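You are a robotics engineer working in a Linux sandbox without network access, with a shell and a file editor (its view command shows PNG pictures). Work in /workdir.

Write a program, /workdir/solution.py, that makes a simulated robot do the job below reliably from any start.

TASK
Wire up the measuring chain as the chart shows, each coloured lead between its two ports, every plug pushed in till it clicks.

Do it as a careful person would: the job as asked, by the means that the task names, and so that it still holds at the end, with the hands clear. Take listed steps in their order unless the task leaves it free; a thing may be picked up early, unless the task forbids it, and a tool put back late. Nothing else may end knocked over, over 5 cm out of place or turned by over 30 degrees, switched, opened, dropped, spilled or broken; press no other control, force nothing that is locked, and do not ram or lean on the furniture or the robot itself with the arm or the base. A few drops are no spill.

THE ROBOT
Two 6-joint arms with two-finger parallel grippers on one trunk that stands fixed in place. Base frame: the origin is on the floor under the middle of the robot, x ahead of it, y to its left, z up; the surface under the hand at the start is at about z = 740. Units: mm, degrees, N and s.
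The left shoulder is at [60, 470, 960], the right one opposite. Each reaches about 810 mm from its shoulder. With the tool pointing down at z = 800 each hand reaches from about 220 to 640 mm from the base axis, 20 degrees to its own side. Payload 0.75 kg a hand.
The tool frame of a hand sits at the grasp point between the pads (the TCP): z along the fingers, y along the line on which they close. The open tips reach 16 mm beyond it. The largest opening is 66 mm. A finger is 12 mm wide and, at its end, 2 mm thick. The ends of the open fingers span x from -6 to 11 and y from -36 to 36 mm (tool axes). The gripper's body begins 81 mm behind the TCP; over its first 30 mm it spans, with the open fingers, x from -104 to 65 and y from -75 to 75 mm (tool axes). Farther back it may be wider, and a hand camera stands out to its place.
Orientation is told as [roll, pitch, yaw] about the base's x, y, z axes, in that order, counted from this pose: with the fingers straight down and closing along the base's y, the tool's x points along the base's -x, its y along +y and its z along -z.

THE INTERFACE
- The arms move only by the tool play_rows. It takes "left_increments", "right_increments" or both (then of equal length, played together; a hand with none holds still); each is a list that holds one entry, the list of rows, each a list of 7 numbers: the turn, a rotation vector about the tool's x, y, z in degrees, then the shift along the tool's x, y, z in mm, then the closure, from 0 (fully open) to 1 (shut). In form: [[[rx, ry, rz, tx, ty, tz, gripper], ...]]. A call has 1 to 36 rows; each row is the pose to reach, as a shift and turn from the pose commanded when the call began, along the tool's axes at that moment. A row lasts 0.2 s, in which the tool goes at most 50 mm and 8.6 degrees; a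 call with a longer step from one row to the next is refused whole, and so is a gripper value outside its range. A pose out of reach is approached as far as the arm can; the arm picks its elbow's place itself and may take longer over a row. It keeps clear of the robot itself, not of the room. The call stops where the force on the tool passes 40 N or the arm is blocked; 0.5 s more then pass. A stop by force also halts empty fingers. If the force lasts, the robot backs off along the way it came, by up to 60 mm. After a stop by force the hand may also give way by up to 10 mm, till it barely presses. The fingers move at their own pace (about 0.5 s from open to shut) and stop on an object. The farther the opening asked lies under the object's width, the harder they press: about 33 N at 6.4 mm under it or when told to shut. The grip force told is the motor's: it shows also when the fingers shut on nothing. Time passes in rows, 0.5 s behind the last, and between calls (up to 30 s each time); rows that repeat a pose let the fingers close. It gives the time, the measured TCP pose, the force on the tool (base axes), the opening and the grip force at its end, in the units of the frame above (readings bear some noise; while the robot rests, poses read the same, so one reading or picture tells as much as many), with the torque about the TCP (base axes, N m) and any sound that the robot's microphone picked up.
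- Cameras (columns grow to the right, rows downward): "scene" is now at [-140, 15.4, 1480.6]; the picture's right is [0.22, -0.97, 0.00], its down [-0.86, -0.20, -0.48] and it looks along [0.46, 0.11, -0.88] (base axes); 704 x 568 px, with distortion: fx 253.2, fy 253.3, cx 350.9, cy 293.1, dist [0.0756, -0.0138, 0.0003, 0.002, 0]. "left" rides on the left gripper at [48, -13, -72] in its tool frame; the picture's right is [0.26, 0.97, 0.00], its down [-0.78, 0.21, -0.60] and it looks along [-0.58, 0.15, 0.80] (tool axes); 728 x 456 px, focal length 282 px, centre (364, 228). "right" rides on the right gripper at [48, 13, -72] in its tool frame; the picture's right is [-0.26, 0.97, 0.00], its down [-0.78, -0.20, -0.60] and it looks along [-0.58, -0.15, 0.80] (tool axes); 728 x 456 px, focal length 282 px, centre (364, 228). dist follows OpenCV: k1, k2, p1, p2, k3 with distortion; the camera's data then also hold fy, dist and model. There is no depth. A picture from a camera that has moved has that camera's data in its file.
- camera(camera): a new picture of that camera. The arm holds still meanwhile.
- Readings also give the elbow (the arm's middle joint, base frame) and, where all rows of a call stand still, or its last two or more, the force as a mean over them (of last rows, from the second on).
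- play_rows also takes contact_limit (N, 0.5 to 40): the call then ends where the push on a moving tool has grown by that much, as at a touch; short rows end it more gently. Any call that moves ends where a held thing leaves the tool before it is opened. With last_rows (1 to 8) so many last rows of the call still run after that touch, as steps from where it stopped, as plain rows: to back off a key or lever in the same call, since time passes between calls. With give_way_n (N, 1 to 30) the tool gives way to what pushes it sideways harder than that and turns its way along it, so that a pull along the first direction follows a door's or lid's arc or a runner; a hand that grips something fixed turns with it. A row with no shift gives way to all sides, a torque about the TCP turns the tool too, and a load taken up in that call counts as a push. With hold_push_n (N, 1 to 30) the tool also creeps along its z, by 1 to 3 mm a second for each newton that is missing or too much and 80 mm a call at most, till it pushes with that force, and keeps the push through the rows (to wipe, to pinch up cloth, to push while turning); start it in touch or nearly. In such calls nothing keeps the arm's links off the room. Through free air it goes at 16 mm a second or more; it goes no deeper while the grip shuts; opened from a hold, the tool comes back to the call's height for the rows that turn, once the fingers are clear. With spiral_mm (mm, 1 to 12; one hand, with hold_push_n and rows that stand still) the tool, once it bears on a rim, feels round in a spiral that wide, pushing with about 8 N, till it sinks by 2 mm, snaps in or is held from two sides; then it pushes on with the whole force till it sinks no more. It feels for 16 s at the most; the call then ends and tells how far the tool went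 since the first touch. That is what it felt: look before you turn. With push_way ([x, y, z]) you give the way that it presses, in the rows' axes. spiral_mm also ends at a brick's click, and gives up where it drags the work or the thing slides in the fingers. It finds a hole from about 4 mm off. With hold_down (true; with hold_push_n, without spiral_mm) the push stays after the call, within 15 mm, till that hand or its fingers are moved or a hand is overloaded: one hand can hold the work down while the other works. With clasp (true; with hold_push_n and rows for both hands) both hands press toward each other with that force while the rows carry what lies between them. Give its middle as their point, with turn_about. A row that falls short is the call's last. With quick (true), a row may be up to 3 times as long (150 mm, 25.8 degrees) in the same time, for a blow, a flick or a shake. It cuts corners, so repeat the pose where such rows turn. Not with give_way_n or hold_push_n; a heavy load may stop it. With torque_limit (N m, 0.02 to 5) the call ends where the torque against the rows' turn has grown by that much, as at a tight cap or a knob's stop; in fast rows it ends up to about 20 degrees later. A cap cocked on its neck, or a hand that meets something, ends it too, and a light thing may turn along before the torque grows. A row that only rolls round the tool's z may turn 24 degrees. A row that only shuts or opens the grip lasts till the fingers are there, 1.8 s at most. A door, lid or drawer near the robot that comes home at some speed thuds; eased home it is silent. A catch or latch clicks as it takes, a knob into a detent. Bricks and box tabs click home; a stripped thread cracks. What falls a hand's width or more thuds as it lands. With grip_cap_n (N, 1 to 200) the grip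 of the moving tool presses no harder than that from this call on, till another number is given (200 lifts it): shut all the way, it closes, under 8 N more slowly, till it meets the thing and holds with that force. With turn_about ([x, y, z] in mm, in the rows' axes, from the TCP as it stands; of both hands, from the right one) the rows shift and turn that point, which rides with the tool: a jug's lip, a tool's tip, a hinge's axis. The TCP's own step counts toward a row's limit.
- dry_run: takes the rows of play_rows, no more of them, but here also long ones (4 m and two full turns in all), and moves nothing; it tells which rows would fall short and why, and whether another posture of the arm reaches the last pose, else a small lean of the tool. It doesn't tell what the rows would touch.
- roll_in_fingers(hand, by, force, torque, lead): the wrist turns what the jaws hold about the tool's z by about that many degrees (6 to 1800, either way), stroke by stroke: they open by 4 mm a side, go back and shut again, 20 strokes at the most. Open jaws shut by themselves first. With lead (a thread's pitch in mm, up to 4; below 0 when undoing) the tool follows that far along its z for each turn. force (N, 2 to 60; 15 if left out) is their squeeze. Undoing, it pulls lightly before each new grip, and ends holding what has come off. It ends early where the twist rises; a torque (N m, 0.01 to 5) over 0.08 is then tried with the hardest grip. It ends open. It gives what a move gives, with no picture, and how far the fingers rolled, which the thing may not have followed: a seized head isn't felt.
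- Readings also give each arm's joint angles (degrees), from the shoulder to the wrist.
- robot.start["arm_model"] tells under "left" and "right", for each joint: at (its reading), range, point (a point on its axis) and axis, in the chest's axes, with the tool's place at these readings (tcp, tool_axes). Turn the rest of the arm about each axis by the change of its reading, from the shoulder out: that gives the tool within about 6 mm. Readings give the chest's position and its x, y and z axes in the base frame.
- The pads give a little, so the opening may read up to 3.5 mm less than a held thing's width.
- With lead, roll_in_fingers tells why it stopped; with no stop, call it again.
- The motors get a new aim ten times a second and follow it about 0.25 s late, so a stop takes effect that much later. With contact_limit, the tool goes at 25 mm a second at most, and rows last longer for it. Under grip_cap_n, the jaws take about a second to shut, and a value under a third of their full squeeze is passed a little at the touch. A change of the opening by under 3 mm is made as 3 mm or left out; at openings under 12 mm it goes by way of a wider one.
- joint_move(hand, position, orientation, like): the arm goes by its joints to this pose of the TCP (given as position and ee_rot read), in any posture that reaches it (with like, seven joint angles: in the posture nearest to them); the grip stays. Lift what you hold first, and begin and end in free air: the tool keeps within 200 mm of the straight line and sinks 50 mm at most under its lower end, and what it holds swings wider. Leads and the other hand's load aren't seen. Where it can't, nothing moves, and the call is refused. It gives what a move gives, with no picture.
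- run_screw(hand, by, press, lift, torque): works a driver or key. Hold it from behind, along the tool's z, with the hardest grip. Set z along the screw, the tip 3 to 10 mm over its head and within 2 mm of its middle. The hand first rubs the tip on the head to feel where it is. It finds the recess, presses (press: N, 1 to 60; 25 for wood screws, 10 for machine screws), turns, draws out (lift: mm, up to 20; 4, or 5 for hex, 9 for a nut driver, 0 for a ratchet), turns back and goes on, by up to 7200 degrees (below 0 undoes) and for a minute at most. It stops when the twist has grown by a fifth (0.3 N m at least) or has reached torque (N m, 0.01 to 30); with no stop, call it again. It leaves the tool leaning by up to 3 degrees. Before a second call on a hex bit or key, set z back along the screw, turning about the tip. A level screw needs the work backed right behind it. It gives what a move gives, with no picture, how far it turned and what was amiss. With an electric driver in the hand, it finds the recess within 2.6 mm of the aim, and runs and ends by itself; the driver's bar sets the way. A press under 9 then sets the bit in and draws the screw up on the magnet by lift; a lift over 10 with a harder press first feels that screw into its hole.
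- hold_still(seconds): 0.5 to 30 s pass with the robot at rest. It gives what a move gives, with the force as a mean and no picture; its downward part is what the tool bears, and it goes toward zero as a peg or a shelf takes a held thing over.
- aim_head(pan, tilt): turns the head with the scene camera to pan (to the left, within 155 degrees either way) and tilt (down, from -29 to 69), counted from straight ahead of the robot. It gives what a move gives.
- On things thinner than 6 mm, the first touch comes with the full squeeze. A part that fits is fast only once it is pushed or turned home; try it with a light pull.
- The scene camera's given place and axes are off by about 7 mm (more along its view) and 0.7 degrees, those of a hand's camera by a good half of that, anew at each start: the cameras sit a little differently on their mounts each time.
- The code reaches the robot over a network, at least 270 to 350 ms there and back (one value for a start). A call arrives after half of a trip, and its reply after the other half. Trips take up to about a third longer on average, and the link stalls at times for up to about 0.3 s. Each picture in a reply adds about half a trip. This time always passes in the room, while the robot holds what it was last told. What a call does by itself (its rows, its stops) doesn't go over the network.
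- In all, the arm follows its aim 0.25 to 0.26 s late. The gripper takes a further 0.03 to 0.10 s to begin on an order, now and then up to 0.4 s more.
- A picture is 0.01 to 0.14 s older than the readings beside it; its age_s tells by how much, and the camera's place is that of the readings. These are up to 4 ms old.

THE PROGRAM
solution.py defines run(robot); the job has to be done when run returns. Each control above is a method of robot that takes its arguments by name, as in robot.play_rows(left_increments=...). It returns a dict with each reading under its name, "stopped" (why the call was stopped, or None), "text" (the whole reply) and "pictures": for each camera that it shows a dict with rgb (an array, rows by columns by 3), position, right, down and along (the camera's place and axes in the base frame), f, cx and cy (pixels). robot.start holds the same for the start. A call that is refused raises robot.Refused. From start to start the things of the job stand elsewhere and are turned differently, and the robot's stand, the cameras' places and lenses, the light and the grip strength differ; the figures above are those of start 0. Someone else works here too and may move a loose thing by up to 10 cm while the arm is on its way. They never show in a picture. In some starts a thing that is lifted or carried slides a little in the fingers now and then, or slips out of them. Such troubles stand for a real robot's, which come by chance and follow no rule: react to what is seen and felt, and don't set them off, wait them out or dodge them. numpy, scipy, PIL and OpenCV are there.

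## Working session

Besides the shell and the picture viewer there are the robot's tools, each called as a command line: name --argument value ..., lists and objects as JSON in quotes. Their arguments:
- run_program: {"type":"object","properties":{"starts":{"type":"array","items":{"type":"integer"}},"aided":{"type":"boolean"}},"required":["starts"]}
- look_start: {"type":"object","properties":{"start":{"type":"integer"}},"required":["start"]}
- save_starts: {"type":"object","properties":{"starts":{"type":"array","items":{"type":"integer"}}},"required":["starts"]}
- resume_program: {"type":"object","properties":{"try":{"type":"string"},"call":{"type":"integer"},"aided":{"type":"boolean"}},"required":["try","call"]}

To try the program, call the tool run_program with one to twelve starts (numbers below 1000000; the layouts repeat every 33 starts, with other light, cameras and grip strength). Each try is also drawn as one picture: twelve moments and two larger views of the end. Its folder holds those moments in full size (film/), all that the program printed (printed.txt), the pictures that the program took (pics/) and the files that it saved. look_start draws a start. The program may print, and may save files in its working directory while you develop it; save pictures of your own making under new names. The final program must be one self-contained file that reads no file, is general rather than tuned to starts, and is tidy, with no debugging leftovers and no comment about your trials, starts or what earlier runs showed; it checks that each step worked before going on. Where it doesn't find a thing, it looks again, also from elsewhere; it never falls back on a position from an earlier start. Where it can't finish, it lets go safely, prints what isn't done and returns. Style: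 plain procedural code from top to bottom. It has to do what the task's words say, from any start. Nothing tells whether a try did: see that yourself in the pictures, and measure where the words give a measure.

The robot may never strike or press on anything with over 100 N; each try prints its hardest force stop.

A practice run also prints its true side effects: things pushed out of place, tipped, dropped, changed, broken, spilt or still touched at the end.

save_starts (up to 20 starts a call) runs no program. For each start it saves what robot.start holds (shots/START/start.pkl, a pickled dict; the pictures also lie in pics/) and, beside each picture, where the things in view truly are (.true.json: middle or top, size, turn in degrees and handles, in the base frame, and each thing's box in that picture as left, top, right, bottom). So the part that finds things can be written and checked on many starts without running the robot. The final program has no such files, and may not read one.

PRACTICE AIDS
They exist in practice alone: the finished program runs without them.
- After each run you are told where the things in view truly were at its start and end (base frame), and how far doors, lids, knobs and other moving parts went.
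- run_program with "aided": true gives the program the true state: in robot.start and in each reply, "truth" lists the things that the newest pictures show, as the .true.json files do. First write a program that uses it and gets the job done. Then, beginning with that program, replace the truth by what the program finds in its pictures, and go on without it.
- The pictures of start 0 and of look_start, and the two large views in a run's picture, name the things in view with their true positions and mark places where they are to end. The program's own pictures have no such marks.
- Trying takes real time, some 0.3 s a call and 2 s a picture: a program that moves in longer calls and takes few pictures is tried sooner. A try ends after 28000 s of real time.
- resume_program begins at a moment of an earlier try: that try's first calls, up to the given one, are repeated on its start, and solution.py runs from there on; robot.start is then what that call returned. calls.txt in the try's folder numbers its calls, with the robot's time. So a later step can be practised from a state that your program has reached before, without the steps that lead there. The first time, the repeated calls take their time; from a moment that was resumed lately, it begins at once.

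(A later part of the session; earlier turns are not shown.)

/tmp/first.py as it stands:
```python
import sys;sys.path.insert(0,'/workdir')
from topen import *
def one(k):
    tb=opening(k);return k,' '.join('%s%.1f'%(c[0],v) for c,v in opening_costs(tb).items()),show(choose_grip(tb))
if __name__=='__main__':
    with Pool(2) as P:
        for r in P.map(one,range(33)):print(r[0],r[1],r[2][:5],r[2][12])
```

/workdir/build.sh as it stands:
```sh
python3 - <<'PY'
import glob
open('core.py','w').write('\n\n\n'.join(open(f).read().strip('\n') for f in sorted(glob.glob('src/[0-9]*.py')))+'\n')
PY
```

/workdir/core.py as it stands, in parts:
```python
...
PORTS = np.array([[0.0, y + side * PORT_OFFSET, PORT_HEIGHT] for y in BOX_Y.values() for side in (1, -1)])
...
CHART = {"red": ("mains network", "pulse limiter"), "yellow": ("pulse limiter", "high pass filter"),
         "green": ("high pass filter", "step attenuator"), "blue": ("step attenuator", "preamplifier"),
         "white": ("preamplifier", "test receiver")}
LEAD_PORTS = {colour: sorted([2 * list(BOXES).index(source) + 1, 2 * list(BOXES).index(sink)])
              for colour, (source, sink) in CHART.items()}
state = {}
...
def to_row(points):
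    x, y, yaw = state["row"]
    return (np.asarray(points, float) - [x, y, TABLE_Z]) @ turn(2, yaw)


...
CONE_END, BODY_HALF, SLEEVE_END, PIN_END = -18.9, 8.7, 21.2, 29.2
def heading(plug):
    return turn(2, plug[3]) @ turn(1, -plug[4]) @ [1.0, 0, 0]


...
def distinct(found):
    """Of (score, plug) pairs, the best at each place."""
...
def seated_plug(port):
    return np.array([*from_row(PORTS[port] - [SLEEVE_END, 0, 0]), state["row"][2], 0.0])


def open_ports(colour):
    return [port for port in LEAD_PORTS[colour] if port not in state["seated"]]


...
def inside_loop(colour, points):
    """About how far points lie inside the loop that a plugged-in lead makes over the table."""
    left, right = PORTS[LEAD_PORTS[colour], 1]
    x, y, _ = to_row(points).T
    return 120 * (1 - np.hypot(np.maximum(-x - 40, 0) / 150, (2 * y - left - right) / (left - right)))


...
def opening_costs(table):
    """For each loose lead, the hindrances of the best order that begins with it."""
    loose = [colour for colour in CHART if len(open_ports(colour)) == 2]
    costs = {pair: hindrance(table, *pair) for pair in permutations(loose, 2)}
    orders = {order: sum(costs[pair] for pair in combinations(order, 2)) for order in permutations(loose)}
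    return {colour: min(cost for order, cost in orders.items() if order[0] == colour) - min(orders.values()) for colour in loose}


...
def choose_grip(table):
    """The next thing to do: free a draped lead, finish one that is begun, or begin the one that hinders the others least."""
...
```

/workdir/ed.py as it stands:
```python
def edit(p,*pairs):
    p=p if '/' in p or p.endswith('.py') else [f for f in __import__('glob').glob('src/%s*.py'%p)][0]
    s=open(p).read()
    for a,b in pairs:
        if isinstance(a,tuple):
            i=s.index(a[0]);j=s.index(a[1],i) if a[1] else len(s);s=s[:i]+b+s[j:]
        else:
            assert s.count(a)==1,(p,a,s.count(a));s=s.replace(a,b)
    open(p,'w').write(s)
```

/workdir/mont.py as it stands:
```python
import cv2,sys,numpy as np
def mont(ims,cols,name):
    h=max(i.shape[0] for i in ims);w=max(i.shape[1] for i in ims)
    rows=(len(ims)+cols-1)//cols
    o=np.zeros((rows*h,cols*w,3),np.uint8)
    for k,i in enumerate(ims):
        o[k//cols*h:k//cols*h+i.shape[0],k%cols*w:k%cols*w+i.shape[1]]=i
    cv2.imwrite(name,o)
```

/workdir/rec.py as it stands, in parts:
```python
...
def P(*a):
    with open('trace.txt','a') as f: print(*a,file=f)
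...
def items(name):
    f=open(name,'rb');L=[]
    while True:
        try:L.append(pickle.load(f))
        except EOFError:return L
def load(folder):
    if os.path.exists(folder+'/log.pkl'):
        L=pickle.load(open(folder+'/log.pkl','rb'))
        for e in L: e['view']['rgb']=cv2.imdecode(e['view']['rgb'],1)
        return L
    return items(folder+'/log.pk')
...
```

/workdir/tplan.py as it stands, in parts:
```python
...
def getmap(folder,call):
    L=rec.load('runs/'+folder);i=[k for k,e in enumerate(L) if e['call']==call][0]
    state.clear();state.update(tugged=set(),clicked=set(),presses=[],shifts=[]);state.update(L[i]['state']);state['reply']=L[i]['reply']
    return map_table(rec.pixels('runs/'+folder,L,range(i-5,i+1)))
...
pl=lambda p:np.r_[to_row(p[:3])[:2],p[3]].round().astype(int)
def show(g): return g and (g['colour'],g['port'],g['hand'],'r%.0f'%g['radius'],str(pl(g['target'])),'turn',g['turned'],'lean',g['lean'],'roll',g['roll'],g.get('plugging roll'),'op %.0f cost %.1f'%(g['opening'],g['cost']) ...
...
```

```bash
cd /workdir && python3 - <<'E'
from ed import edit
edit('50',
("""    The two may end linked as in a chain, a plug may lie under that loop,
    and the cord may be covered, which matters most where its plugs lie close to the instruments.\"\"\"""",
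"""    The two may end linked as in a chain, and a plug may lie right under that cord. What the loop
    covers or fences in has to be drawn out of it, which is hardest close to the instruments.\"\"\""""),
("""    covered = np.sum(np.clip(0.5 + inside_loop(first, cord) / 70, 0, 1)) / max(len(cord), 1)
    hemmed_in = np.interp(to_row(plugs)[:, 0].max(initial=-130), (-130, -50), (1.5, 5))
    return linked + 1.5 * np.sum(np.maximum(1 - np.abs(depths) / 40, 0)) + covered * hemmed_in
""","""    covered = np.sum(np.clip(0.5 + inside_loop(first, cord) / 70, 0, 1)) / max(len(cord), 1) + 0.4 * inside.sum()
    weight = np.interp(to_row(plugs)[:, 0].max(initial=-130), (-130, -50), (1.5, 5))
    return linked + 1.5 * np.sum(np.maximum(1 - np.abs(depths) / 40, 0)) + weight * covered
"""),
("costs = (12.0, 0.0) if to_row(plugs[0][:3])[1] > PORTS[ports, 1].mean() else (0.0, 12.0)","costs = (8.0, 0.0) if to_row(plugs[0][:3])[1] > PORTS[ports, 1].mean() else (0.0, 8.0)"))
E
sh build.sh; python3 lint.py core.py | tail -2; python3 /tmp/first.py | cut -c1-100; cat > /tmp/c.py <<'E'
import sys;sys.path.insert(0,'/workdir')
from tplan import *
for a in sys.argv[1:]:
    f,c=a.split(':');tb=getmap(f,int(c));t=time.time();g=choose_grip(tb);print(a,{k[0]:round(float(v),1) for k,v in opening_costs(tb).items()},show(g),round(time.time()-t,1))
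E
python3 /tmp/c.py 033_start1337:279 033_start1337:215 033_start1337:134 033_start1324:278 033_start1352:296
```

```text
1721 lines; over 120/140/150: [51, 0, 0] 130
blank runs []
0 r5.2 y0.0 g9.3 b10.0 w13.3 ('yellow', 2, 'right', 'r7', '[-196 -181  108]') op 26 cost 2.7
1 r8.7 y0.0 g7.7 b9.3 w12.3 ('yellow', 2, 'right', 'r7', '[-206 -158   80]') op 22 cost 4.8
2 r7.4 y0.0 g9.3 b17.3 w13.2 ('yellow', 2, 'right', 'r7', '[-202 -176  100]') op 26 cost 2.7
3 r9.2 y0.8 g9.2 b5.2 w0.0 ('white', 10, 'right', 'r7', '[-48 -23  92]') op 22 cost 2.3
4 r6.3 y0.0 g0.4 b4.8 w7.5 ('yellow', 2, 'right', 'r7', '[-195 -226   89]') op 26 cost 3.1
5 r7.5 y0.0 g8.3 b15.8 w14.1 ('yellow', 2, 'right', 'r7', '[-211 -164   70]') op 34 cost 3.6
6 r6.9 y0.0 g2.4 b7.7 w5.2 ('yellow', 2, 'right', 'r7', '[-224 -192   87]') op 26 cost 2.9
7 r8.7 y0.0 g9.3 b15.5 w13.1 ('yellow', 2, 'right', 'r7', '[-202 -171  101]') op 26 cost 2.6
8 r1.7 y0.0 g9.5 b5.5 w7.3 ('yellow', 2, 'right', 'r7', '[-182 -248   96]') op 26 cost 3.1
9 r7.1 y0.0 g10.6 b4.8 w10.4 ('yellow', 2, 'right', 'r7', '[-237 -204   79]') op 26 cost 3.6
10 r7.0 y0.0 g5.8 b10.2 w11.6 ('yellow', 2, 'right', 'r7', '[-213 -212  122]') op 26 cost 2.9
11 r6.3 y0.0 g10.6 b16.3 w13.4 ('yellow', 2, 'right', 'r7', '[-205 -147   80]') op 26 cost 2.5
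12 r13.4 y0.0 g8.4 b5.5 w6.1 ('yellow', 2, 'right', 'r7', '[-222 -136   68]') op 26 cost 2.9
13 r7.3 y1.0 g7.9 b0.0 w6.3 ('blue', 9, 'right', 'r7', '[-167   88   88]') op 20 cost 1.8
14 r8.3 y0.0 g8.7 b13.5 w9.0 ('yellow', 2, 'right', 'r3', '[-217 -217  437]') op 17 cost 5.6
15 r7.7 y0.0 g9.8 b15.4 w11.5 ('yellow', 2, 'right', 'r7', '[-177 -175  111]') op 20 cost 4.4
16 r1.9 y0.0 g8.7 b13.9 w14.2 ('yellow', 2, 'right', 'r7', '[-204 -171   60]') op 26 cost 2.7
17 r2.0 y0.0 g9.4 b1.0 w4.3 ('yellow', 2, 'right', 'r7', '[-229 -212   87]') op 26 cost 2.7
18 r5.9 y0.0 g8.4 b10.1 w11.8 ('yellow', 2, 'right', 'r7', '[-234 -190   74]') op 26 cost 3.9
19 r8.6 y0.0 g11.9 b11.3 w13.4 ('green', 8, 'left', 'r7', '[-82 309 125]') op 20 cost 7.6
20 r8.4 y0.0 g9.9 b17.2 w13.9 ('yellow', 2, 'right', 'r7', '[-194 -195   86]') op 26 cost 3.0
21 r6.0 y0.0 g9.4 b7.2 w8.6 ('yellow', 2, 'right', 'r7', '[-242 -191   89]') op 34 cost 3.5
22 r3.1 y0.0 g10.2 b10.6 w9.8 ('yellow', 2, 'right', 'r7', '[-217 -196   72]') op 20 cost 5.5
23 r0.7 y0.0 g9.3 b12.1 w12.8 ('yellow', 2, 'right', 'r7', '[-188 -202   71]') op 26 cost 2.9
24 r20.3 y0.0 g13.5 b6.3 w6.3 ('yellow', 2, 'right', 'r7', '[-234 -158   63]') op 26 cost 3.5
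25 r1.5 y0.0 g7.8 b5.7 w4.7 ('yellow', 2, 'right', 'r7', '[-248 -198   76]') op 22 cost 3.7
26 r6.6 y0.0 g3.4 b9.7 w4.6 ('yellow', 2, 'right', 'r7', '[-218 -166   80]') op 26 cost 3.3
27 r12.0 y0.0 g10.8 b6.2 w9.6 ('yellow', 2, 'left', 'r7', '[-221 -157   83]') op 26 cost 3.2
28 r6.7 y5.9 g5.6 b5.4 w0.0 ('white', 10, 'right', 'r7', '[-53 -17 117]') op 26 cost 2.8
29 r6.8 y0.0 g5.3 b9.3 w2.2 ('yellow', 2, 'right', 'r3', '[-220 -236  473]') op 31 cost 7.7
30 r3.9 y0.0 g8.3 b8.0 w12.6 ('yellow', 2, 'right', 'r7', '[-195 -251   98]') op 26 cost 3.5
31 r15.1 y0.0 g10.2 b7.6 w12.6 ('yellow', 2, 'right', 'r7', '[-205 -150   80]') op 22 cost 3.6
32 r6.8 y0.0 g3.3 b16.9 w6.5 ('yellow', 2, 'right', 'r7', '[-220 -157   92]') op 22 cost 4.5
033_start1337:279 {'r': 2.6, 'g': 0.0} ('green', 3, 'left', 'r7', '[-82 387 112]', 'turn', 0, 'lean', 26, 'roll', -13, 0, 'op 22 cost 2.0', False) 3.7
033_start1337:215 {'r': 2.6, 'g': 6.1, 'w': 0.0} ('white', 10, 'right', 'r7', '[ -39 -107  101]', 'turn', 0, 'lean', 26, 'roll', -13, -24, 'op 22 cost 2.7', False) 1.2
033_start1337:134 {'r': 2.1, 'y': 0.0, 'g': 4.3, 'w': 9.2} ('yellow', 2, 'right', 'r7', '[-213 -214   79]', 'turn', 0, 'lean', 15, 'roll', 0, None, 'op 26 cost 2.6', (None, '[-180  150   80]')) 1.5
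033_start1324:278 {'r': 6.7, 'g': 0.0} ('green', 8, 'left', 'r7', '[-47 226 101]', 'turn', -25, 'lean', 30, 'roll', 0, None, 'op 34 cost 4.4', (None, '[-200  -75  -80]')) 1.9
033_start1352:296 {'r': 6.9, 'g': 0.0} ('green', 8, 'left', 'r7', '[-39 238  71]', 'turn', -25, 'lean', 30, 'roll', 0, None, 'op 34 cost 5.1', (None, '[-100  -50  -80]')) 2.3
```

```bash
cd /workdir && grep -n "@296\|@29[7-9]\|@30[0-9]\|# *30\|@31[0-7]" runs/033_start1352/trace.txt | cut -c1-260; grep -n "@27[89]\|@28[0-9]\|@30[1-9]\|# *30" runs/033_start1324/trace.txt | cut -c1-260; cat tclose.py; ls runs/033_start1352/pics | sed -n 1,400p | awk -F_ '$1>=294 && $1<=312' | grep png
```

```text
77:@296 t=693 map 0.9s r[-175  419   98]2.0 r[-219  412   98]1.8 g[-81 252  69]2.0 g[-39 238  71]2.0
80:  @299 again [-0.2 -0.4 -0.5  0.2  2.1]
81:  @301 run_in [-0.7  1.4 -0.6] [-0.3  0.5  0.6  0.1 -0.3 -0.3]
82:  @303 take 13.8 33.1 [-2.2 -0.   0.7]
83:   # 304 play_rows ['stopped in row 13 (left hand): the arm was blocked; the commanded pose is now the measured one']
70:@278 t=663 map 1.0s r[-147  262   78]2.0 r[-192  268   77]1.9 g[-82 229  98]1.9 g[-47 226 101]1.9
73:  @281 again [  8.1   5.2 -12.3  -7.8 -16.1]
74:  @285 run_in [-0.   0.5 -0.5] [-0.1  1.   0.9 -0.  -0.6 -0.8]
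75:  @287 take 3.2 28.8 None
77:@301 t=717 map 1.1s r[-146  262   78]2.0 r[-193  268   77]2.0 g[-33 237  93]1.9 g[-91 238 102]1.9
80:  @304 again [ 1.  -0.2  0.   0.   0. ]
81:  @305 run_in [-1.6 -1.3 -1.4] [-0.1  0.1  0.2  0.4 -0.4 -0.3]
82:  @307 take 3.7 28.9 [-0.6  0.   1.6]
83:   # 308 play_rows ['stopped in row 17 (left hand): the arm was blocked; the commanded pose is now the measured one']
from tplan import *
import re
ims=[]
for a in sys.argv[1:]:
    f,calls=a.split(':');L=rec.load('runs/'+f);T=open('runs/'+f+'/trace.txt').read()
    for c in map(int,calls.split(',')):
        g=eval(re.search(r'@%d t=.*\n(?:@ order.*\n)?GRIP \S+ (.*)'%c,T)[1]);x,y,yaw=map(float,g[4].strip('[]').split())
        i=[k for k,e in enumerate(L) if e['call']==c][0]+1;state.clear();state.update(L[i]['state'])
        v=rec.pixels('runs/'+f,L,[i])[0];im=v['rgb'][...,::-1].copy();p=project(v,from_row([x,y,int(g[3][1:])])).round().astype(int)
        cv2.circle(im,tuple(p.tolist()),3,(255,0,255),1)
        im=cv2.getRectSubPix(im,(240,200),tuple(map(float,p)));im=cv2.resize(im[::-1,::-1],None,fx=1.5,fy=1.5,interpolation=cv2.INTER_CUBIC);cv2.putText(im,'%s %d %s'%(f[9:],c,g[3]),(4,18),0,.6,(0,255,255),1);ims.append(im)
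        print(f,c,g[:5],[(to_row(t['centre']).round().tolist(),t['tilt']) for t in L[i]['truth'] if t['name']==g[0]+' coaxial plug'])
mont(ims,4,'v/a.png')
295_right.png
297_right.png
299_right.png
301_left.png
303_left.png
305_left.png
309_right.png
```

```bash
cd /workdir && python3 tclose.py 033_start1352:296,318,417 033_start1324:278,301 033_start1349:408 032_start1014:$(python3 tr.py 032_start1014 | grep FAIL | head -2 | sed 's/@\([0-9]*\).*/\1/' | paste -sd,); python3 tr.py 032_start1014 | grep FAIL; cat src/40_plugs.py
```

```text
033_start1352 296 ('green', 8, 'left', 'r7', '[-39 238  71]') [([-83.0, 258.0, 8.0], 90), ([-41.0, 243.0, 8.0], 90)]
033_start1352 318 ('green', 8, 'left', 'r3', '[-88 199 427]') [([-83.0, 259.0, 8.0], 90), ([-66.0, 254.0, 8.0], 90)]
033_start1352 417 ('green', 3, 'left', 'r7', '[-140  165   66]') [([-141.0, 171.0, 8.0], 90), ([-18.0, -178.0, 43.0], 87)]
033_start1324 278 ('green', 8, 'left', 'r7', '[-47 226 101]') [([-85.0, 235.0, 7.0], 90), ([-42.0, 241.0, 7.0], 90)]
033_start1324 301 ('green', 8, 'left', 'r3', '[-25 147 439]') [([-94.0, 243.0, 8.0], 90), ([-36.0, 242.0, 7.0], 90)]
033_start1349 408 ('white', 10, 'right', 'r7', '[ -48 -267  261]') [([-17.0, -27.0, 7.0], 90), ([-39.0, -267.0, 14.0], 61)]
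032_start1014 209 ('blue', 6, 'right', 'r7', '[-189  -85  125]') [([-195.0, -79.0, 10.0], 82), ([-18.0, -239.0, 43.0], 88)]
032_start1014 339 ('white', 10, 'right', 'r7', '[ -49 -150   13]') [([-34.0, -127.0, 8.0], 90), ([-18.0, -143.0, 7.0], 90)]
@209 b6 R P(-189,-85,125) l32 $0.4 FAIL
@339 w10 R P(-49,-150,13) l20 $1.4 UNSEEN w25.9! FAIL
@356 w10 R P(-49,-149,15) l0 $3.6 >(-100,-275,-100) UNSEEN w25.9! FAIL
@373 w10 R P(-50,-150,14) l32 r-7 $4.1 UNSEEN w22.2! FAIL
@390 w10 R P(-49,-150,14) l-15 $5.7 >(-100,-275,-100) UNSEEN w25.9! FAIL
@407 w10 R P(-24,-147,14) l20 $4.1 w3.7! FAIL
@489 g8 L C(-61,281,447) t-40 l20 $6.4 36.9>(-140,-25,-80) w0.0! FAIL
@595 g3 R C(-197,183,425) l20 $5.4 54.9>(-80,175,40) w0.0! FAIL
# ---------------------------------------------------------------- seeing plugs
# A plug is [x, y, z, yaw, pitch]: the middle of its coloured body and the way its pin points.

HUES = {"red": (2, 17), "yellow": (50, 20), "green": (132, 42), "blue": (220, 26), "white": None}
BODY_RADIUS, SLEEVE_RADIUS, CONE_RADII, CORD_RADIUS = 7.4, 6.9, (3.1, 5.0), 3.0
CONE_END, BODY_HALF, SLEEVE_END, PIN_END = -18.9, 8.7, 21.2, 29.2


def heading(plug):
    return turn(2, plug[3]) @ turn(1, -plug[4]) @ [1.0, 0, 0]


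def make_plug(place, way):
    return np.array([*place, np.degrees(np.arctan2(way[1], way[0])), np.degrees(np.arcsin(np.clip(way[2], -1, 1)))])


def past_fingers(view, margin=2.0, sides=(1, -1)):
    """1 for the pixels that the camera's own fingers leave free."""
    mask = np.ones(view["rgb"].shape[:2], np.float32)
    for side in sides:
        for piece in (FINGER[:8], FINGER[4:12]):
            grown = piece + margin * np.sign(piece - piece.mean(axis=0))
            corners = (grown + [0, view["opening"] / 2, 0]) * [1, side, 1]
            pixels = project(view, corners, camera_on_tool(view["camera"]))
            cv2.fillConvexPoly(mask, cv2.convexHull(np.clip(pixels, -3000, 3000).astype(np.int32)), 0)
    return mask


def open_table(view):
    """Pixels that show the table in front of the row, or what lies on it."""
    if "table" not in view:
        x, y = np.meshgrid(np.arange(TABLE_EDGE, -2, 6), np.arange(-540.0, 560, 6))
        points = from_row(np.dstack([x, y, 0 * x]))
        mask = np.zeros(view["rgb"].shape[:2], np.uint8)
        pixels = project(view, points)
        quads = np.stack([pixels[:-1, :-1], pixels[1:, :-1], pixels[1:, 1:], pixels[:-1, 1:]], axis=2).reshape(-1, 4, 2)
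        for quad in quads[np.all(np.abs(quads - view["centre"]) < 600, axis=(1, 2))]:
            cv2.fillConvexPoly(mask, quad.round().astype(np.int32), 1)
        view["table"] = mask * past_fingers(view)
    return view["table"]


def balanced(view):
    """The picture, scaled so that the table is grey with the value 1."""
    if "balanced" not in view:
        pixels = view["rgb"][open_table(view) > 0]
        if len(pixels) > 3000:
            state["grey"][view["camera"]] = np.median(pixels, axis=0) + 1.0
        view["balanced"] = (view["rgb"] / state["grey"].get(view["camera"], np.full(3, 90.0))).astype(np.float32)
    return view["balanced"]


def colour_strength(image, colour):
    """Rises with the share of the lead's colour in a pixel of a balanced picture."""
    red, green, blue = cv2.split(image)
    high, low = np.maximum(np.maximum(red, green), blue), np.minimum(np.minimum(red, green), blue)
    if HUES[colour] is None:
        return np.maximum(low - 1.5 * (high - low), 0)
    hue, width = HUES[colour]
    off = np.abs((cv2.cvtColor(image, cv2.COLOR_RGB2HSV)[..., 0] - hue + 180) % 360 - 180)
    return (high - low) * np.clip(2.5 - 2.5 * off / width, 0, 1)


def colour_share(top, colour):
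    """From 0 to 1: whether each valid pixel of a balanced image shows the lead."""
    red, green, blue = cv2.split(top["image"])
    brightness = cv2.max(cv2.max(red, green), blue)
    strength = colour_strength(top["image"], colour)
    if HUES[colour] is not None:
        share = (strength / (brightness + 0.15) - 0.22) / 0.2
    else:
        ground = cv2.medianBlur(np.clip(np.where(top["valid"], brightness, 1) * 80, 0, 255).astype(np.uint8), 37) / np.float32(80)
        share = (strength / np.maximum(ground, 0.6) - 1.25) / 0.35
    return (np.clip(share, 0, 1) * top["valid"]).astype(np.float32)


def top_view(view, corner, size, height=BODY_RADIUS):
    """A view laid flat over the table at 1 mm a pixel: balanced colours, where they are valid, and their distance."""
    x, y = np.meshgrid(np.arange(size[0]) + corner[0], np.arange(size[1]) + corner[1])
    points = np.dstack([x, y, 0 * x + TABLE_Z + height])
    pixels = project(view, points)
    sight = points - camera_pose(view)[0]
    distance = np.linalg.norm(sight, axis=-1)
    before_row = to_row(points - height * sight / sight[..., 2:])[..., 0] < -3
    valid = (sample(past_fingers(view), pixels) > 0.99) & (-sight[..., 2] > 0.5 * distance) & before_row
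    return {"corner": np.array(corner, float), "height": height, "image": sample(balanced(view), pixels), "valid": valid,
            "distance": np.where(valid, distance, np.inf)}


def plug_templates(yaw):
    """Weights on a top view: for the colour of body and cone and its lack round them, and for the sleeve's place."""
    x, y = np.meshgrid(np.arange(-30.0, 31), np.arange(-30.0, 31))
    along = x * np.cos(np.radians(yaw)) + y * np.sin(np.radians(yaw))
    aside = np.abs(y * np.cos(np.radians(yaw)) - x * np.sin(np.radians(yaw)))
    body, cone, flanks, sleeve = [(part / part.sum()).astype(np.float32) for part in (
        (np.abs(along) < 7.5) & (aside < 6.5), (along < -9) & (along > -25) & (aside < 2.5),
        ((np.abs(along) < 10) & (aside > 10.5) & (aside < 14)) | ((along < -14) & (along > -25) & (aside > 7.5) & (aside < 12)),
        (along > 12.5) & (along < 25) & (aside < 7))]
    return body + 0.5 * cone - 0.6 * flanks - 0.5 * sleeve, sleeve


PLUG_TEMPLATES = {yaw: plug_templates(yaw) for yaw in range(0, 360, 10)}


def spot_plugs(top, share):
    """Places where a lead's share of a top view has the shape of a plug, as (score, plug), best first."""
    seen = top["valid"].astype(np.float32)
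    thick = cv2.blur(share, (11, 11)) * (cv2.blur(seen, (21, 21)) > 0.85)
    share, seen = np.pad(share, 40), np.pad(seen, 40)
    found = []
    while thick.max() > 0.78 and len(found) < 8:
        i, j = np.unravel_index(thick.argmax(), thick.shape)
        cv2.circle(thick, (int(j), int(i)), 13, 0, -1)
        scores = np.array([cv2.matchTemplate(share[i:i + 81, j:j + 81], shape, cv2.TM_CCORR) - 0.7
                           + 0.2 * cv2.matchTemplate(seen[i:i + 81, j:j + 81], sleeve, cv2.TM_CCORR)
                           for shape, sleeve in PLUG_TEMPLATES.values()])
        number, k, m = np.unravel_index(scores.argmax(), scores.shape)
        x, y = top["corner"] + [j + m - 10, i + k - 10]
        found.append((float(scores.max()), np.array([x, y, TABLE_Z + top["height"], list(PLUG_TEMPLATES)[number], 0])))
    return distinct([item for item in found if item[0] > 0.5])


def distinct(found):
    """Of (score, plug) pairs, the best at each place."""
    kept = []
    for score, plug in sorted(found, key=lambda item: -item[0]):
        if all(np.linalg.norm(plug[:2] - other[:2]) > 13 for _, other in kept):
            kept.append((score, plug))
    return kept


def outline_rows(from_behind):
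    """The edges that a plug shows: place along it, radius, angle round it, whether an arc, whether a colour ends there."""
    rows = [(s, BODY_RADIUS, side * 86, 0, 1) for s in (-7, -4.2, -1.4, 1.4, 4.2, 7) for side in (1, -1)]
    rows += [(BODY_HALF, BODY_RADIUS, angle, 1, 1) for angle in np.linspace(-60, 60, 9)]
    rows += [(s, np.interp(s, (CONE_END, -BODY_HALF), CONE_RADII), side * 100, 0, 1) for s in (-15.5, -17) for side in (1, -1)]
    if from_behind:
        rows += [(-BODY_HALF, BODY_RADIUS, side * angle, 1, 1) for angle in (98, 107, 116) for side in (1, -1)]
        rows += [(s, radius, angle, 1, 0) for s, radius in ((-BODY_HALF, BODY_RADIUS), (SLEEVE_END, SLEEVE_RADIUS))
                 for angle in np.linspace(-54, 54, 7)]
    else:
        rows += [(-BODY_HALF, BODY_RADIUS, side * angle, 1, 1) for angle in (55, 70) for side in (1, -1)]
    return np.array(rows).T[:, :, None]


def outline(plug, eye, rows):
    """Points on these edges as seen from eye, and points a little further along the edges."""
    way = heading(plug)
    near = unit(eye - plug[:3] - way * ((eye - plug[:3]) @ way))
    s, radius, angle, arc, _ = rows
    out = np.cos(np.radians(angle)) * near + np.sin(np.radians(angle)) * np.cross(way, near)
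    points = plug[:3] + s * way + radius * out
    return points, points + 0.3 * np.where(arc > 0, np.cross(way, out), way)


def edge_matches(view, colour, plug, rows, reach):
    """Where the picture shows the outline's edges: normals, offsets along these, which were found, which are in sight."""
    pose = camera_pose(view)
    pixels, ahead = (project(view, points, pose) for points in outline(plug, pose[0], rows))
    tangents = unit(ahead - pixels)
    normals = tangents[:, ::-1] * [1, -1]
    inner = project(view, plug[:3] + np.where(rows[3] > 0, 0, rows[0]) * heading(plug), pose)
    normals *= np.sign(np.sum(normals * (pixels - inner), axis=1, keepdims=True))
    span = max(reach * view["f"] / np.linalg.norm(pose[0] - plug[:3]), 1.5)
    steps = np.arange(-span - 3, span + 3.01, 0.25)
    lines = pixels[:, None] + steps[:, None] * normals[:, None]
    colours = sum(sample(balanced(view), lines + k * tangents[:, None]) for k in (-1, 0, 1)) / 3
    profile = cv2.GaussianBlur(colour_strength(colours, colour), (0, 1), 2.5)
    shades = cv2.GaussianBlur(np.log(colours + 0.2), (0, 1), 2.5)
    coloured = rows[4] > 0
    fall = np.where(coloured, profile[:, :-8] - profile[:, 8:], np.linalg.norm(shades[:, :-8] - shades[:, 8:], axis=2))[:, 8:-8]
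    best = np.argmax(fall * (1 - 0.4 * (steps[12:-12] / span) ** 2), axis=1)
    index = np.arange(len(best))
    inside, outside = profile[index, best + 2], profile[index, best + 22]
    clear = np.where(coloured[:, 0], inside - outside > 0.3 * inside + 0.08, (fall[index, best] > 0.08) & (reach < 2.5))
    clear &= (best > 0) & (best < fall.shape[1] - 1)
    place, axes = corrected(view["camera"], view["joints"])
    across = np.array([pose[0] - place, plug[:3] - place]) @ axes[:, 1]
    sides = [side for side in (1, -1) if np.max(side * across + [0, BODY_RADIUS]) > view["opening"] / 2 + 3]
    in_sight = sample(past_fingers(view, 0.0, sides), pixels - normals) > 0.5
    return normals, np.sum(normals * pixels, axis=1) + steps[best + 12], clear & in_sight, in_sight


def fit_plug(view, colour, plug, prior, reaches=(3.5, 2.0, 1.2, 0.8)):
    """Refine a plug by its outline; prior gives further residuals. Returns it with the share of its coloured edges that fit."""
    pose = camera_pose(view)
    rows = outline_rows(unit(plug[:3] - pose[0]) @ heading(plug) > 0.5)

    def misses(x):
        return np.sum(project(view, outline(x, pose[0], rows)[0], pose) * normals, axis=1) - offsets

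    for reach in reaches:
        normals, offsets, found, in_sight = edge_matches(view, colour, plug, rows, reach)
        weights = found * 1.0
        for _ in range(2):
            plug = least_squares(lambda x: np.concatenate([misses(x) * weights / 0.7, prior(x)]), plug,
                                 method="lm", max_nfev=20).x
            weights = found / np.sqrt(1 + (misses(plug) / max(0.7, 0.6 * reach)) ** 2)
    coloured = rows[4, :, 0] > 0
    return plug, float(np.sum(found & coloured & (np.abs(misses(plug)) < 1.3)) / max(np.sum(in_sight & coloured), 15))


def closeness(view, colour, plug):
    """From 0 to 1: how exactly a plug's outline lies on the edges in a view."""
    pose = camera_pose(view)
    rows = outline_rows(unit(plug[:3] - pose[0]) @ heading(plug) > 0.5)
    normals, offsets, found, in_sight = edge_matches(view, colour, plug, rows, 0.8)
    misses = np.sum(project(view, outline(plug, pose[0], rows)[0], pose) * normals, axis=1) - offsets
    return np.sum(found * np.maximum(1 - (misses / 1.5) ** 2, 0)) / max(in_sight.sum(), 15)


def is_raised(target, radius):
    """Whether a plug or a cord is held up off the table."""
    return target[2] > TABLE_Z + radius + 5


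def lying(plug):
    """Prior for a plug that rests on the table, or less surely on cords above it."""
    height, spread = (plug[2], 3.5) if is_raised(plug, BODY_RADIUS) else (TABLE_Z + BODY_RADIUS, 1.0)
    return lambda x: (x - [*plug[:2], height, plug[3], 0]) / [8, 8, 1.5 * spread, 15, 3 * spread]


def held_edges():
    """The edges that a plug in the fingers shows to the camera behind it, in the form of outline_rows."""
    sides = [(s, BODY_RADIUS, 86) for s in (-6, -2, 2, 6)] + [(s, SLEEVE_RADIUS, 86) for s in (13, 18)]
    sides += [(s, np.interp(s, (CONE_END, -BODY_HALF), CONE_RADII), 105) for s in (-14, -15.5, -17)]
    arcs = [(SLEEVE_END, SLEEVE_RADIUS, 66, 10), (BODY_HALF, BODY_RADIUS, 66, 10), (-BODY_HALF, BODY_RADIUS, 120, 15),
            (-BODY_HALF, CONE_RADII[1], 70, 6), (CONE_END, CONE_RADII[0], 70, 6)]
    rows = [(s, radius, side * angle, 0, 0) for s, radius, angle in sides for side in (1, -1)]
    rows += [(s, radius, angle, 1, 0) for s, radius, span, count in arcs for angle in np.linspace(-span, span, count)]
    return np.array(rows).T[:, :, None]


def edge_field(view, blur):
    """For each pixel, the strength of its edge and its doubled direction, whichever side is brighter."""
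    smooth = cv2.GaussianBlur(np.log(view["rgb"].astype(np.float32) + 20), (0, 0), blur)
    slope = (cv2.Sobel(smooth, -1, 1, 0) + 1j * cv2.Sobel(smooth, -1, 0, 1)) * blur / 8
    strength = np.linalg.norm(slope, axis=2)
    field = np.sum(slope ** 2, axis=2) / (strength * (strength + 0.05) + 1e-4)
    return np.dstack([field.real, field.imag]).astype(np.float32)


# Blur, then reach and step of the search along the tool's x, y and z, in pitch and in yaw.
HOLD_SEARCH = [(1.5, [(8, 0.5), (0, 1), (6, 0.5), (30, 3), (0, 1)]),
               (0.9, [(0.6, 0.2), (0.6, 0.3), (0.6, 0.2), (3, 1), (1.5, 0.75)]),
               (0.9, [(0.4, 0.1), (0.2, 0.1), (0.4, 0.1), (2, 0.5), (0.5, 0.5)])]
PITCH_BIAS = 1.4


def refit_hold(view, held):
    """How a plug sits in the fingers now, as its middle and heading in tool axes, or None if it is not seen there."""
    eye, rows = camera_on_tool(view["camera"]), held_edges()
    free = past_fingers(view, 0.0, [np.sign(eye[0][1])])[..., None]
    change = np.zeros(5)
    for blur, spans in HOLD_SEARCH:
        field = edge_field(view, blur) * free
        *moves, pitches, yaws = [middle + np.arange(-reach, reach + 1e-6, step) for middle, (reach, step) in zip(change, spans)]
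        shifts = np.array(np.meshgrid(*moves)).reshape(3, -1).T
        options = []
        for pitch, yaw in ((pitch, yaw) for pitch in pitches for yaw in yaws):
            way = turn(1, pitch) @ unit(held[1] * [1, 0, 1] + [0, np.radians(yaw), 0])
            points, ahead = outline(make_plug(held[0] + change[:3], way), eye[0], rows)
            doubled = (unit(project(view, ahead, eye) - project(view, points, eye)) @ [1, 1j]) ** 2
            edges = sample(field, project(view, points + (shifts - change[:3])[:, None], eye))
            scores = -np.mean(edges[..., 0] * doubled.real + edges[..., 1] * doubled.imag, axis=1)
            scores -= 1e-3 * (np.sum((shifts / [2.5, 0.5, 2.5]) ** 2, axis=1) + (pitch / 8) ** 2 + yaw ** 2)
            options.append((scores.max(), np.array([*shifts[scores.argmax()], pitch, yaw]), way))
        score, change, way = max(options, key=lambda option: option[0])
    return (held[0] + change[:3], turn(1, PITCH_BIAS) @ way) if score > 0.22 else None
```

View /workdir/v/a.png

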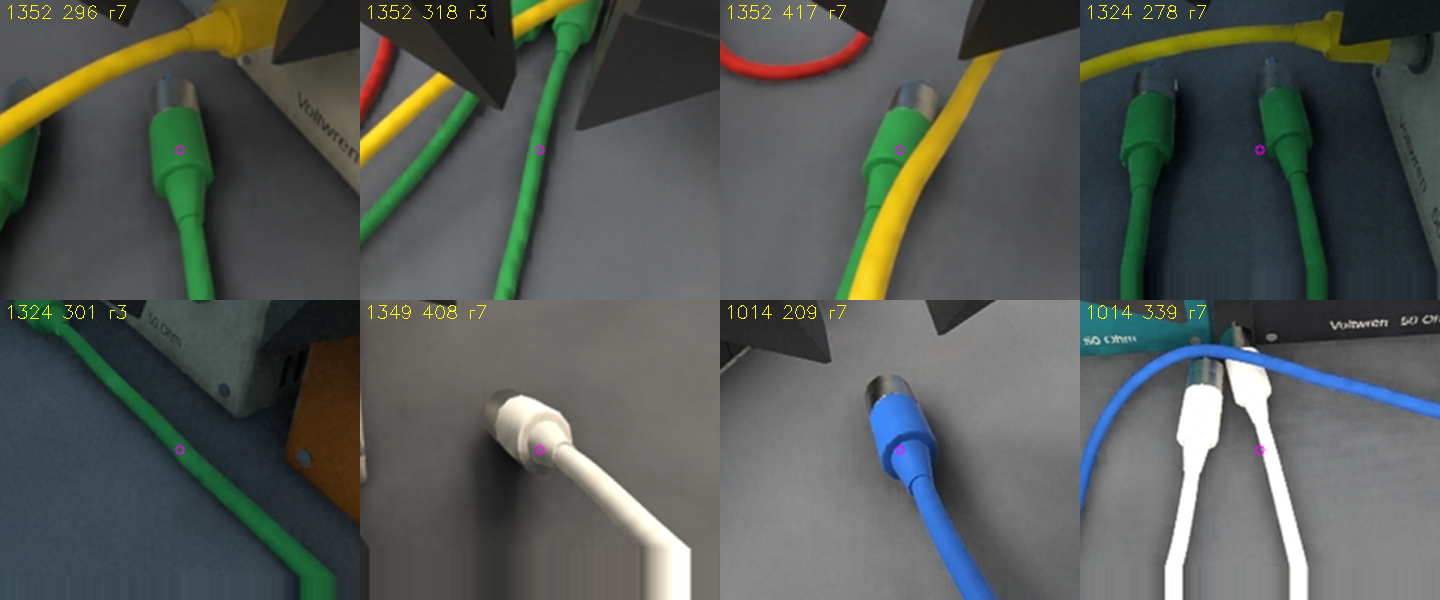

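```bash
cd /workdir && cat traise.py | head -40; sed -n 1,60p rec.py
```

```text
from tplan import *
import re,glob
for f in sorted(glob.glob('runs/028_*')):
    L=rec.load(f);T=open(f+'/trace.txt').read()
    for m in re.finditer(r"@(\d+) t=\d+ map.*\n(?:@ order.*\n)?GRIP \S+ \('(\w+)', \d+, '\w+', 'r7', '\[(.*?)\]'.*\n  @(\d+) again (.*)",T):
        e=[e for e in L if e['call']==int(m[4])][0];state.clear();state.update(e['state']);xy=from_row([*map(float,m[3].split()[:2]),0])
        t=min((t for t in e['truth'] if t['name']==m[2]+' coaxial plug'),key=lambda t:np.linalg.norm(t['centre'][:2]-xy[:2]))
        d=[float(x) for x in m[5].strip('[]').split()] if m[5]!='None' else [0]*5
        if abs(d[4])>7 or t['tilt']<82 or t['centre'][2]>749 or m[5]=='None':
            r=re.search(r'refit (.*?) rings',T[m.end():m.end()+400])
            print(f[9:],m[1],m[4],m[2],'truth z',t['centre'][2],'tilt',t['tilt'],'again',m[5],r and r[1])
# development recorder: keeps every view (without pixels) with the calibration and the truth
import pickle,copy,cv2,numpy as np,time,glob,os
cv2.setNumThreads(1)
def snap(state): return copy.deepcopy({k:x for k,x in state.items() if k not in('robot','reply','sightings')})
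def P(*a):
    with open('trace.txt','a') as f: print(*a,file=f)
def install(core,robot):
    np.set_printoptions(suppress=True,linewidth=190,precision=1)
    look=core['look'];state=core['state'];last={};f=open('log.pk','wb');g=open('moves.pk','wb')
    class R:
        Refused=robot.Refused;start=robot.start;n=0
        def __getattr__(s,k):
            def fn(**kw):
                r=getattr(robot,k)(**kw);R.n+=1
                if 'truth' in r: last['truth']=r['truth']
                if k not in('camera','dry_run'):
                    x=[l[:110] for l in r['text'].split('\n') if not l.startswith(('right_','left_','chest','head','time','left joints','right joints','stops so far'))]
                    if (x and x not in([''],['heard: snap'])) or k=='joint_move': P('   #',R.n,k,x)
                return r
            return fn
    def look2(c):
        v=look(c);w={k:x for k,x in v.items() if k!='rgb'}
        pickle.dump(dict(view=w,call=R.n,tag=last.get('tag'),truth=last.get('truth'),reply={k:x for k,x in state['reply'].items() if k not in('pictures','truth')},state=snap(state)),f);f.flush()
        return v
    core['look']=look2
    play=core['play']
    def play2(hand,aims,*a,**k):
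        r=play(hand,aims,*a,**k)
        pickle.dump(dict(hand=hand,call=R.n,tag=last.get('tag'),aim=core['inverse'](hand,*state['aim'][hand]),q=core['read_joints'](hand),goal=state['goal'][hand].copy(),stop=r,errors=state['errors'][hand].copy(),
            reply={k:x for k,x in state['reply'].items() if k.startswith(hand+'_') or k in('time','heard')}),g);g.flush()
        return r
    core['play']=play2
    return R(),last
def items(name):
    f=open(name,'rb');L=[]
    while True:
        try:L.append(pickle.load(f))
        except EOFError:return L
def load(folder):
    if os.path.exists(folder+'/log.pkl'):
        L=pickle.load(open(folder+'/log.pkl','rb'))
        for e in L: e['view']['rgb']=cv2.imdecode(e['view']['rgb'],1)
        return L
    return items(folder+'/log.pk')
def resume(core,robot,folder,call,base=None):
    e=[e for e in load('/workdir/runs/'+folder) if e['call']==call][0]
    type(robot).n=base or call;st=core['state'];st.clear();st.update(e['state']);st.update(robot=robot,reply=e['reply'],sightings=[]);return e
def pixels(folder,L,idx):
    F=sorted((f for f in glob.glob(folder+'/pics/*.png') if not os.path.basename(f).startswith('000_')),key=lambda f:int(os.path.basename(f).split('_')[0]))
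    F=F[len(F)-len(L):] if len(F)>len(L) else F
    out=[]
    for i in idx:
        v=dict(L[i]['view'])
        if 'rgb' not in v:
            assert v['camera'] in F[i],(F[i],v['camera']);v['rgb']=np.ascontiguousarray(cv2.imread(F[i])[...,::-1])
        out.append(v)
    return out
```

```bash
cd /workdir && cat > ttri.py <<'E'
# caches the plug sightings of every logged scan, with the truth
from tplan import *
import core,glob,re,pickle,os
from multiprocessing import Pool
def one(f):
    L=rec.load(f);T=open(f+'/trace.txt').read();out=[];old=core.triangulated
    for c in map(int,re.findall(r'@(\d+) t=\d+ map',T)):
        if len(out)>22:break
        got=[];core.triangulated=lambda s:(got.append(s),old(s))[1]
        try: getmap(f[5:],c)
        except Exception as e: print(f,c,e);continue
        i=[k for k,e in enumerate(L) if e['call']==c][0]
        tr={(t['name'],*np.round(t['centre'],-1)):t for e in L[i-5:i+1] for t in e['truth'] if t['name'].endswith('plug')}
        out.append((f,c,state['row'].copy(),dict(zip(CHART,got)),{k:len(open_ports(k)) for k in CHART},[(t['name'].split()[0],np.array(t['centre'])) for t in tr.values()]))
    core.triangulated=old
    return out
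if __name__=='__main__':
    F=[f for f in sorted(glob.glob('runs/03[123]_*')) if os.path.exists(f+'/log.pk')]
    with Pool(2) as P:pickle.dump(sum(P.map(one,F,1),[]),open('/tmp/tri.pk','wb'))
E
time python3 ttri.py
```

```text
real	6m46.884s
user	11m19.671s
sys	0m8.516s
```

```bash
cd /workdir && cat > /tmp/tri2.py <<'E'
import sys;sys.path.insert(0,'/workdir')
from tplan import *
import pickle
D=pickle.load(open('/tmp/tri.pk','rb'))
def rise_between(first, second):
    (_, plug, eye), (_, other, other_eye) = first, second
    sight, other_sight = (eye - plug[:3]) / (eye[2] - plug[2]), (other_eye - other[:3]) / (other_eye[2] - other[2])
    gap, closing = other[:3] + (plug[2] - other[2]) * other_sight - plug[:3], sight - other_sight
    if np.linalg.norm(closing) < 0.25 or heading(plug) @ heading(other) < 0.6:
        return np.nan
    rise = gap @ closing / (closing @ closing)
    return rise if -8 < rise < 60 and np.linalg.norm(gap - rise * closing) < 5 else np.nan
def new(S,mode):
    R=np.array([[rise_between(a,b) for b in S] for a in S]).reshape(len(S),len(S));low=np.any(R<=5,axis=1);found=[]
    for i,(score,plug,eye) in enumerate(S):
        ok=~np.isnan(R[i])&~low
        if mode>=2: # the other view must not show a plug where this one would lie
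            for j in np.nonzero(ok)[0]:
                if any(k!=j and np.allclose(S[k][2],S[j][2]) and np.linalg.norm(S[k][1][:2]-plug[:2])<8 for k in range(len(S))) or any(k!=i and np.allclose(S[k][2],eye) and np.linalg.norm(S[k][1][:2]-S[j][1][:2])<8 for k in range(len(S))): ok[j]=False
        rise=np.median(R[i][ok]) if ok.any() and not low[i] else 0.
        found.append((score+.1*(low[i] or rise>0),plug+[*rise*(eye-plug[:3])/(eye[2]-plug[2]),0,0]))
    return found
for name,fn in (('old',triangulated),('new',lambda s:new(s,1)),('new2',lambda s:new(s,2))):
    n=0;bad=[]
    for f,c,row,S,op,tr in D:
        state['row']=row
        # offset between my frame and the truth
        for col in S:
            for sc,p in [x for x in distinct(fn(S[col])) if x[0]>1.25][:op[col]]:
                T=[t for k,t in tr if k==col]
                if not T: continue
                t=min(T,key=lambda t:np.linalg.norm(t-p[:3]));n+=1
                if abs(t[2]-p[2])>6 or np.linalg.norm(t[:2]-p[:2])>13: bad.append('%s@%d %s%s z%.0f/%.0f d%.0f'%(f[14:],c,col[0],pl(p),p[2]-740,t[2]-740,np.linalg.norm(t[:2]-p[:2])))
    print(name,n,len(bad));print('; '.join(bad[:60]) if name!='new' else '')
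E
python3 /tmp/tri2.py | sed 's/  */ /g'
```

```text
old 1899 88
1009@275 r[-67 427 82] z15/7 d10; 1021@364 g[-123 135 247] z7/8 d118; 1021@381 g[-125 259 96] z19/9 d14; 1021@381 g[-114 161 73] z7/8 d90; 1021@403 g[-124 260 97] z18/9 d13; 1021@403 g[-123 135 248] z7/8 d118; 1021@423 g[-124 259 97] z17/9 d13; 1021@423 g[-124 133 247] z7/8 d119; 1021@445 g[-124 260 97] z17/9 d12; 1021@445 g[-124 133 248] z7/8 d119; 1021@468 g[-113 149 252] z7/8 d101; 1021@489 g[-107 155 251] z7/8 d93; 990@152 b[-150 87 89] z7/8 d13; 990@185 g[-36 326 91] z24/7 d26; 990@185 b[-151 87 90] z7/8 d13; 990@215 b[-150 86 90] z6/8 d14; 990@510 g[-203 124 207] z7/12 d144; 990@527 g[-203 124 208] z7/12 d144; 990@544 g[-172 144 178] z28/12 d132; 1009@155 w[ -40 -144 80] z13/7 d12; 1009@186 w[ -43 -144 77] z19/7 d15; 1009@301 w[ -41 -144 79] z14/7 d12; 1009@361 w[ -46 -152 61] z14/8 d13; 1009@434 w[-153 -154 53] z15/8 d19; 1012@70 r[-82 462 117] z8/7 d13; 1012@155 b[-160 33 117] z7/8 d15; 1012@187 b[-201 30 235] z15/7 d11; 1014@123 r[-218 247 112] z14/8 d6; 1014@339 w[ -49 -150 13] z50/8 d27; 1014@356 w[ -49 -149 15] z49/8 d26; 1014@373 w[ -50 -150 14] z48/8 d28; 1014@390 w[ -49 -150 14] z50/8 d27; 1022@153 g[-68 18 259] z8/15 d7; 1022@259 g[-85 7 243] z8/15 d7; 1022@323 g[-87 2 247] z8/15 d8; 1022@493 g[-96 -1 241] z8/15 d8; 1022@535 g[-100 -1 239] z8/15 d8; 52@533 w[ -77 -236 12] z7/8 d13; 52@555 w[ -74 -254 -3] z16/7 d10; 52@572 w[ -75 -254 -2] z16/7 d12; 85@271 w[ -41 -144 80] z15/7 d13; 1320@70 g[-62 281 253] z66/7 d64; 1320@91 g[-27 334 253] z7/7 d15; 1320@123 g[-28 334 254] z7/7 d14; 1320@153 g[-29 333 253] z7/7 d15; 1320@153 b[-151 83 89] z13/8 d14; 1320@185 g[-28 333 254] z7/7 d15; 1320@185 b[-151 83 87] z14/8 d14; 1320@215 g[-28 333 254] z7/7 d16; 1320@237 g[-27 335 253] z7/7 d14; 1320@270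 g[-28 334 254] z7/7 d15; 1320@301 g[-28 333 254] z7/7 d15; 1324@70 r[-192 269 79] z15/7 d6; 1324@91 r[-192 269 79] z16/7 d6; 1324@123 r[-191 269 75] z15/8 d6; 1324@123 g[-46 228 101] z22/7 d13; 1324@152 g[-47 227 97] z24/7 d15; 1324@184 r[-192 268 75] z19/8 d7; 1324@184 g[-48 226 102] z25/7 d15; 1324@215 r[-192 268 77] z16/8 d7
new 1899 77

new2 1899 77
1009@275 r[-67 427 82] z15/7 d10; 1021@364 g[-123 135 247] z7/8 d118; 1021@381 g[-125 259 96] z19/9 d14; 1021@381 g[-114 161 73] z7/8 d90; 1021@403 g[-124 260 97] z18/9 d13; 1021@403 g[-123 135 248] z7/8 d118; 1021@423 g[-124 259 97] z17/9 d13; 1021@423 g[-124 133 247] z7/8 d119; 1021@445 g[-124 260 97] z17/9 d12; 1021@445 g[-124 133 248] z7/8 d119; 1021@468 g[-113 149 252] z7/8 d101; 1021@489 g[-107 155 251] z7/8 d93; 990@152 b[-150 87 89] z7/8 d13; 990@185 g[-36 326 91] z24/7 d26; 990@185 b[-151 87 90] z7/8 d13; 990@215 b[-150 86 90] z6/8 d14; 990@510 g[-203 124 207] z7/12 d144; 990@527 g[-203 124 208] z7/12 d144; 990@544 g[-172 144 178] z28/12 d132; 1009@155 w[ -40 -144 80] z13/7 d12; 1009@186 w[ -43 -144 77] z19/7 d15; 1009@301 w[ -41 -144 79] z14/7 d12; 1009@361 w[ -46 -152 61] z14/8 d13; 1009@434 w[-153 -154 53] z15/8 d19; 1012@70 r[-82 462 117] z8/7 d13; 1012@155 b[-160 33 117] z7/8 d15; 1012@187 b[-201 30 235] z15/7 d11; 1014@123 r[-218 247 112] z14/8 d6; 1022@153 g[-68 18 259] z8/15 d7; 1022@259 g[-85 7 243] z8/15 d7; 1022@323 g[-87 2 247] z8/15 d8; 1022@493 g[-96 -1 241] z8/15 d8; 1022@535 g[-100 -1 239] z8/15 d8; 52@533 w[ -77 -236 12] z7/8 d13; 52@555 w[ -74 -254 -3] z16/7 d10; 52@572 w[ -75 -254 -2] z16/7 d12; 85@271 w[ -41 -144 80] z15/7 d13; 1320@70 g[-62 281 253] z66/7 d64; 1320@91 g[-27 334 253] z7/7 d15; 1320@123 g[-28 334 254] z7/7 d14; 1320@153 g[-29 333 253] z7/7 d15; 1320@153 b[-151 83 89] z13/8 d14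; 1320@185 g[-28 333 254] z7/7 d15; 1320@215 g[-28 333 254] z7/7 d16; 1320@237 g[-27 335 253] z7/7 d14; 1320@270 g[-28 334 254] z7/7 d15; 1320@301 g[-28 333 254] z7/7 d15; 1324@70 r[-192 269 79] z15/7 d6; 1324@91 r[-192 269 79] z16/7 d6; 1324@123 r[-191 269 75] z15/8 d6; 1324@184 r[-192 268 75] z19/8 d7; 1324@215 r[-192 268 77] z16/8 d7; 1324@247 r[-192 268 77] z17/8 d7; 1324@278 r[-192 268 77] z17/8 d7; 1324@301 r[-193 268 77] z19/8 d7; 1324@322 r[-192 273 58] z15/8 d6; 1324@344 r[-192 273 58] z16/8 d6; 1324@374 r[-193 273 57] z17/8 d7; 1324@430 r[-192 273 58] z16/8 d6; 1335@91 w[-141 -112 174] z7/10 d63
```

```bash
cd /workdir && python3 - <<'E'
from ed import edit
edit('45',(('def triangulated','def map_table'),'''def line_of_sight(sighting):
    """The way from a sighted plug to its camera for each millimetre of height."""
    _, plug, eye = sighting
    return (eye - plug[:3]) / (eye[2] - plug[2])


def meeting_height(first, second):
    """How far above the first sighting the lines of sight of two meet, or nan if they cannot show the same plug."""
    plug, other, closing = first[1], second[1], line_of_sight(first) - line_of_sight(second)
    if np.linalg.norm(closing) < 0.25 or heading(plug) @ heading(other) < 0.6:
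        return np.nan
    gap = other[:3] + (plug[2] - other[2]) * line_of_sight(second) - plug[:3]
    rise = gap @ closing / (closing @ closing)
    return rise if -8 < rise < 60 and np.linalg.norm(gap - rise * closing) < 5 else np.nan


def triangulated(sightings):
    """As (score, plug), with each plug raised along its line of sight where the other views show that it is above the table."""
    rises = np.array([[meeting_height(first, second) for second in sightings] for first in sightings])
    on_table = np.array([np.any(row <= 5) for row in rises])
    found = []
    for sighting, row, low in zip(sightings, rises, on_table):
        heights = row[(row > 5) & ~on_table]
        rise = 0.0 if low or not len(heights) else np.median(heights)
        found.append((sighting[0] + 0.1 * (low or rise > 0), sighting[1] + [*rise * line_of_sight(sighting), 0, 0]))
    return found


def draw_along(image, corner, plug, span, thickness):
    """Mark a stretch of a plug's axis on a map."""
    ends = [tuple(np.round(plug[:2] + s * heading(plug)[:2] - corner).astype(int).tolist()) for s in span]
    cv2.line(image, *ends, 1.0, thickness)


'''),
("""        ends = [tuple(np.round(plug[:2] + s * heading(plug)[:2] - corner).astype(int).tolist())
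                for s in (BODY_HALF, SLEEVE_END - 4)]
        cv2.line(sleeves, *ends, 1.0, 14)
""","""        draw_along(sleeves, corner, plug, (BODY_HALF, SLEEVE_END - 4), 14)
    for colour, ports in LEAD_PORTS.items():
        for port in set(ports) & state["seated"]:
            draw_along(shares[colour], corner, seated_plug(port), (BODY_HALF, 2 * CONE_END), 6)
"""))
E
sh build.sh; python3 lint.py core.py | tail -2;python3 /tmp/c.py 033_start1324:278 033_start1324:301 033_start1352:296 032_start1014:339 033_start1320:301 033_start1342:250 2>&1 | tail -8; grep -n 'shares"\]' src/*.py | cut -c1-170
```

```text
1738 lines; over 120/140/150: [51, 0, 0] 130
blank runs []
Traceback (most recent call last):
  File "/tmp/c.py", line 4, in <module>
    f,c=a.split(':');tb=getmap(f,int(c));t=time.time();g=choose_grip(tb);print(a,{k[0]:round(float(v),1) for k,v in opening_costs(tb).items()},show(g),round(time.time()-t,1))
                        ~~~~~~^^^^^^^^^^
  File "/workdir/tplan.py", line 6, in getmap
    L=rec.load('runs/'+folder);i=[k for k,e in enumerate(L) if e['call']==call][0]
                                 ~~~~~~~~~~~~~~~~~~~~~~~~~~~~~~~~~~~~~~~~~~~~~~^^^
IndexError: list index out of range
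src/50_plan.py:73:    others = np.max([on_map(table, table["shares"][other], points) for other in CHART if other != colour], axis=0)
src/50_plan.py:257:        thick = cv2.blur(table["shares"][colour], (5, 5)) * (np.arange(MAP_SIZE[0]) < MAP_SIZE[0] - 80)
src/50_plan.py:325:    cord = np.insert(np.argwhere(table["shares"][second] > 0.6)[:, ::-1] + table["corner"], 2, TABLE_Z, axis=1)
```

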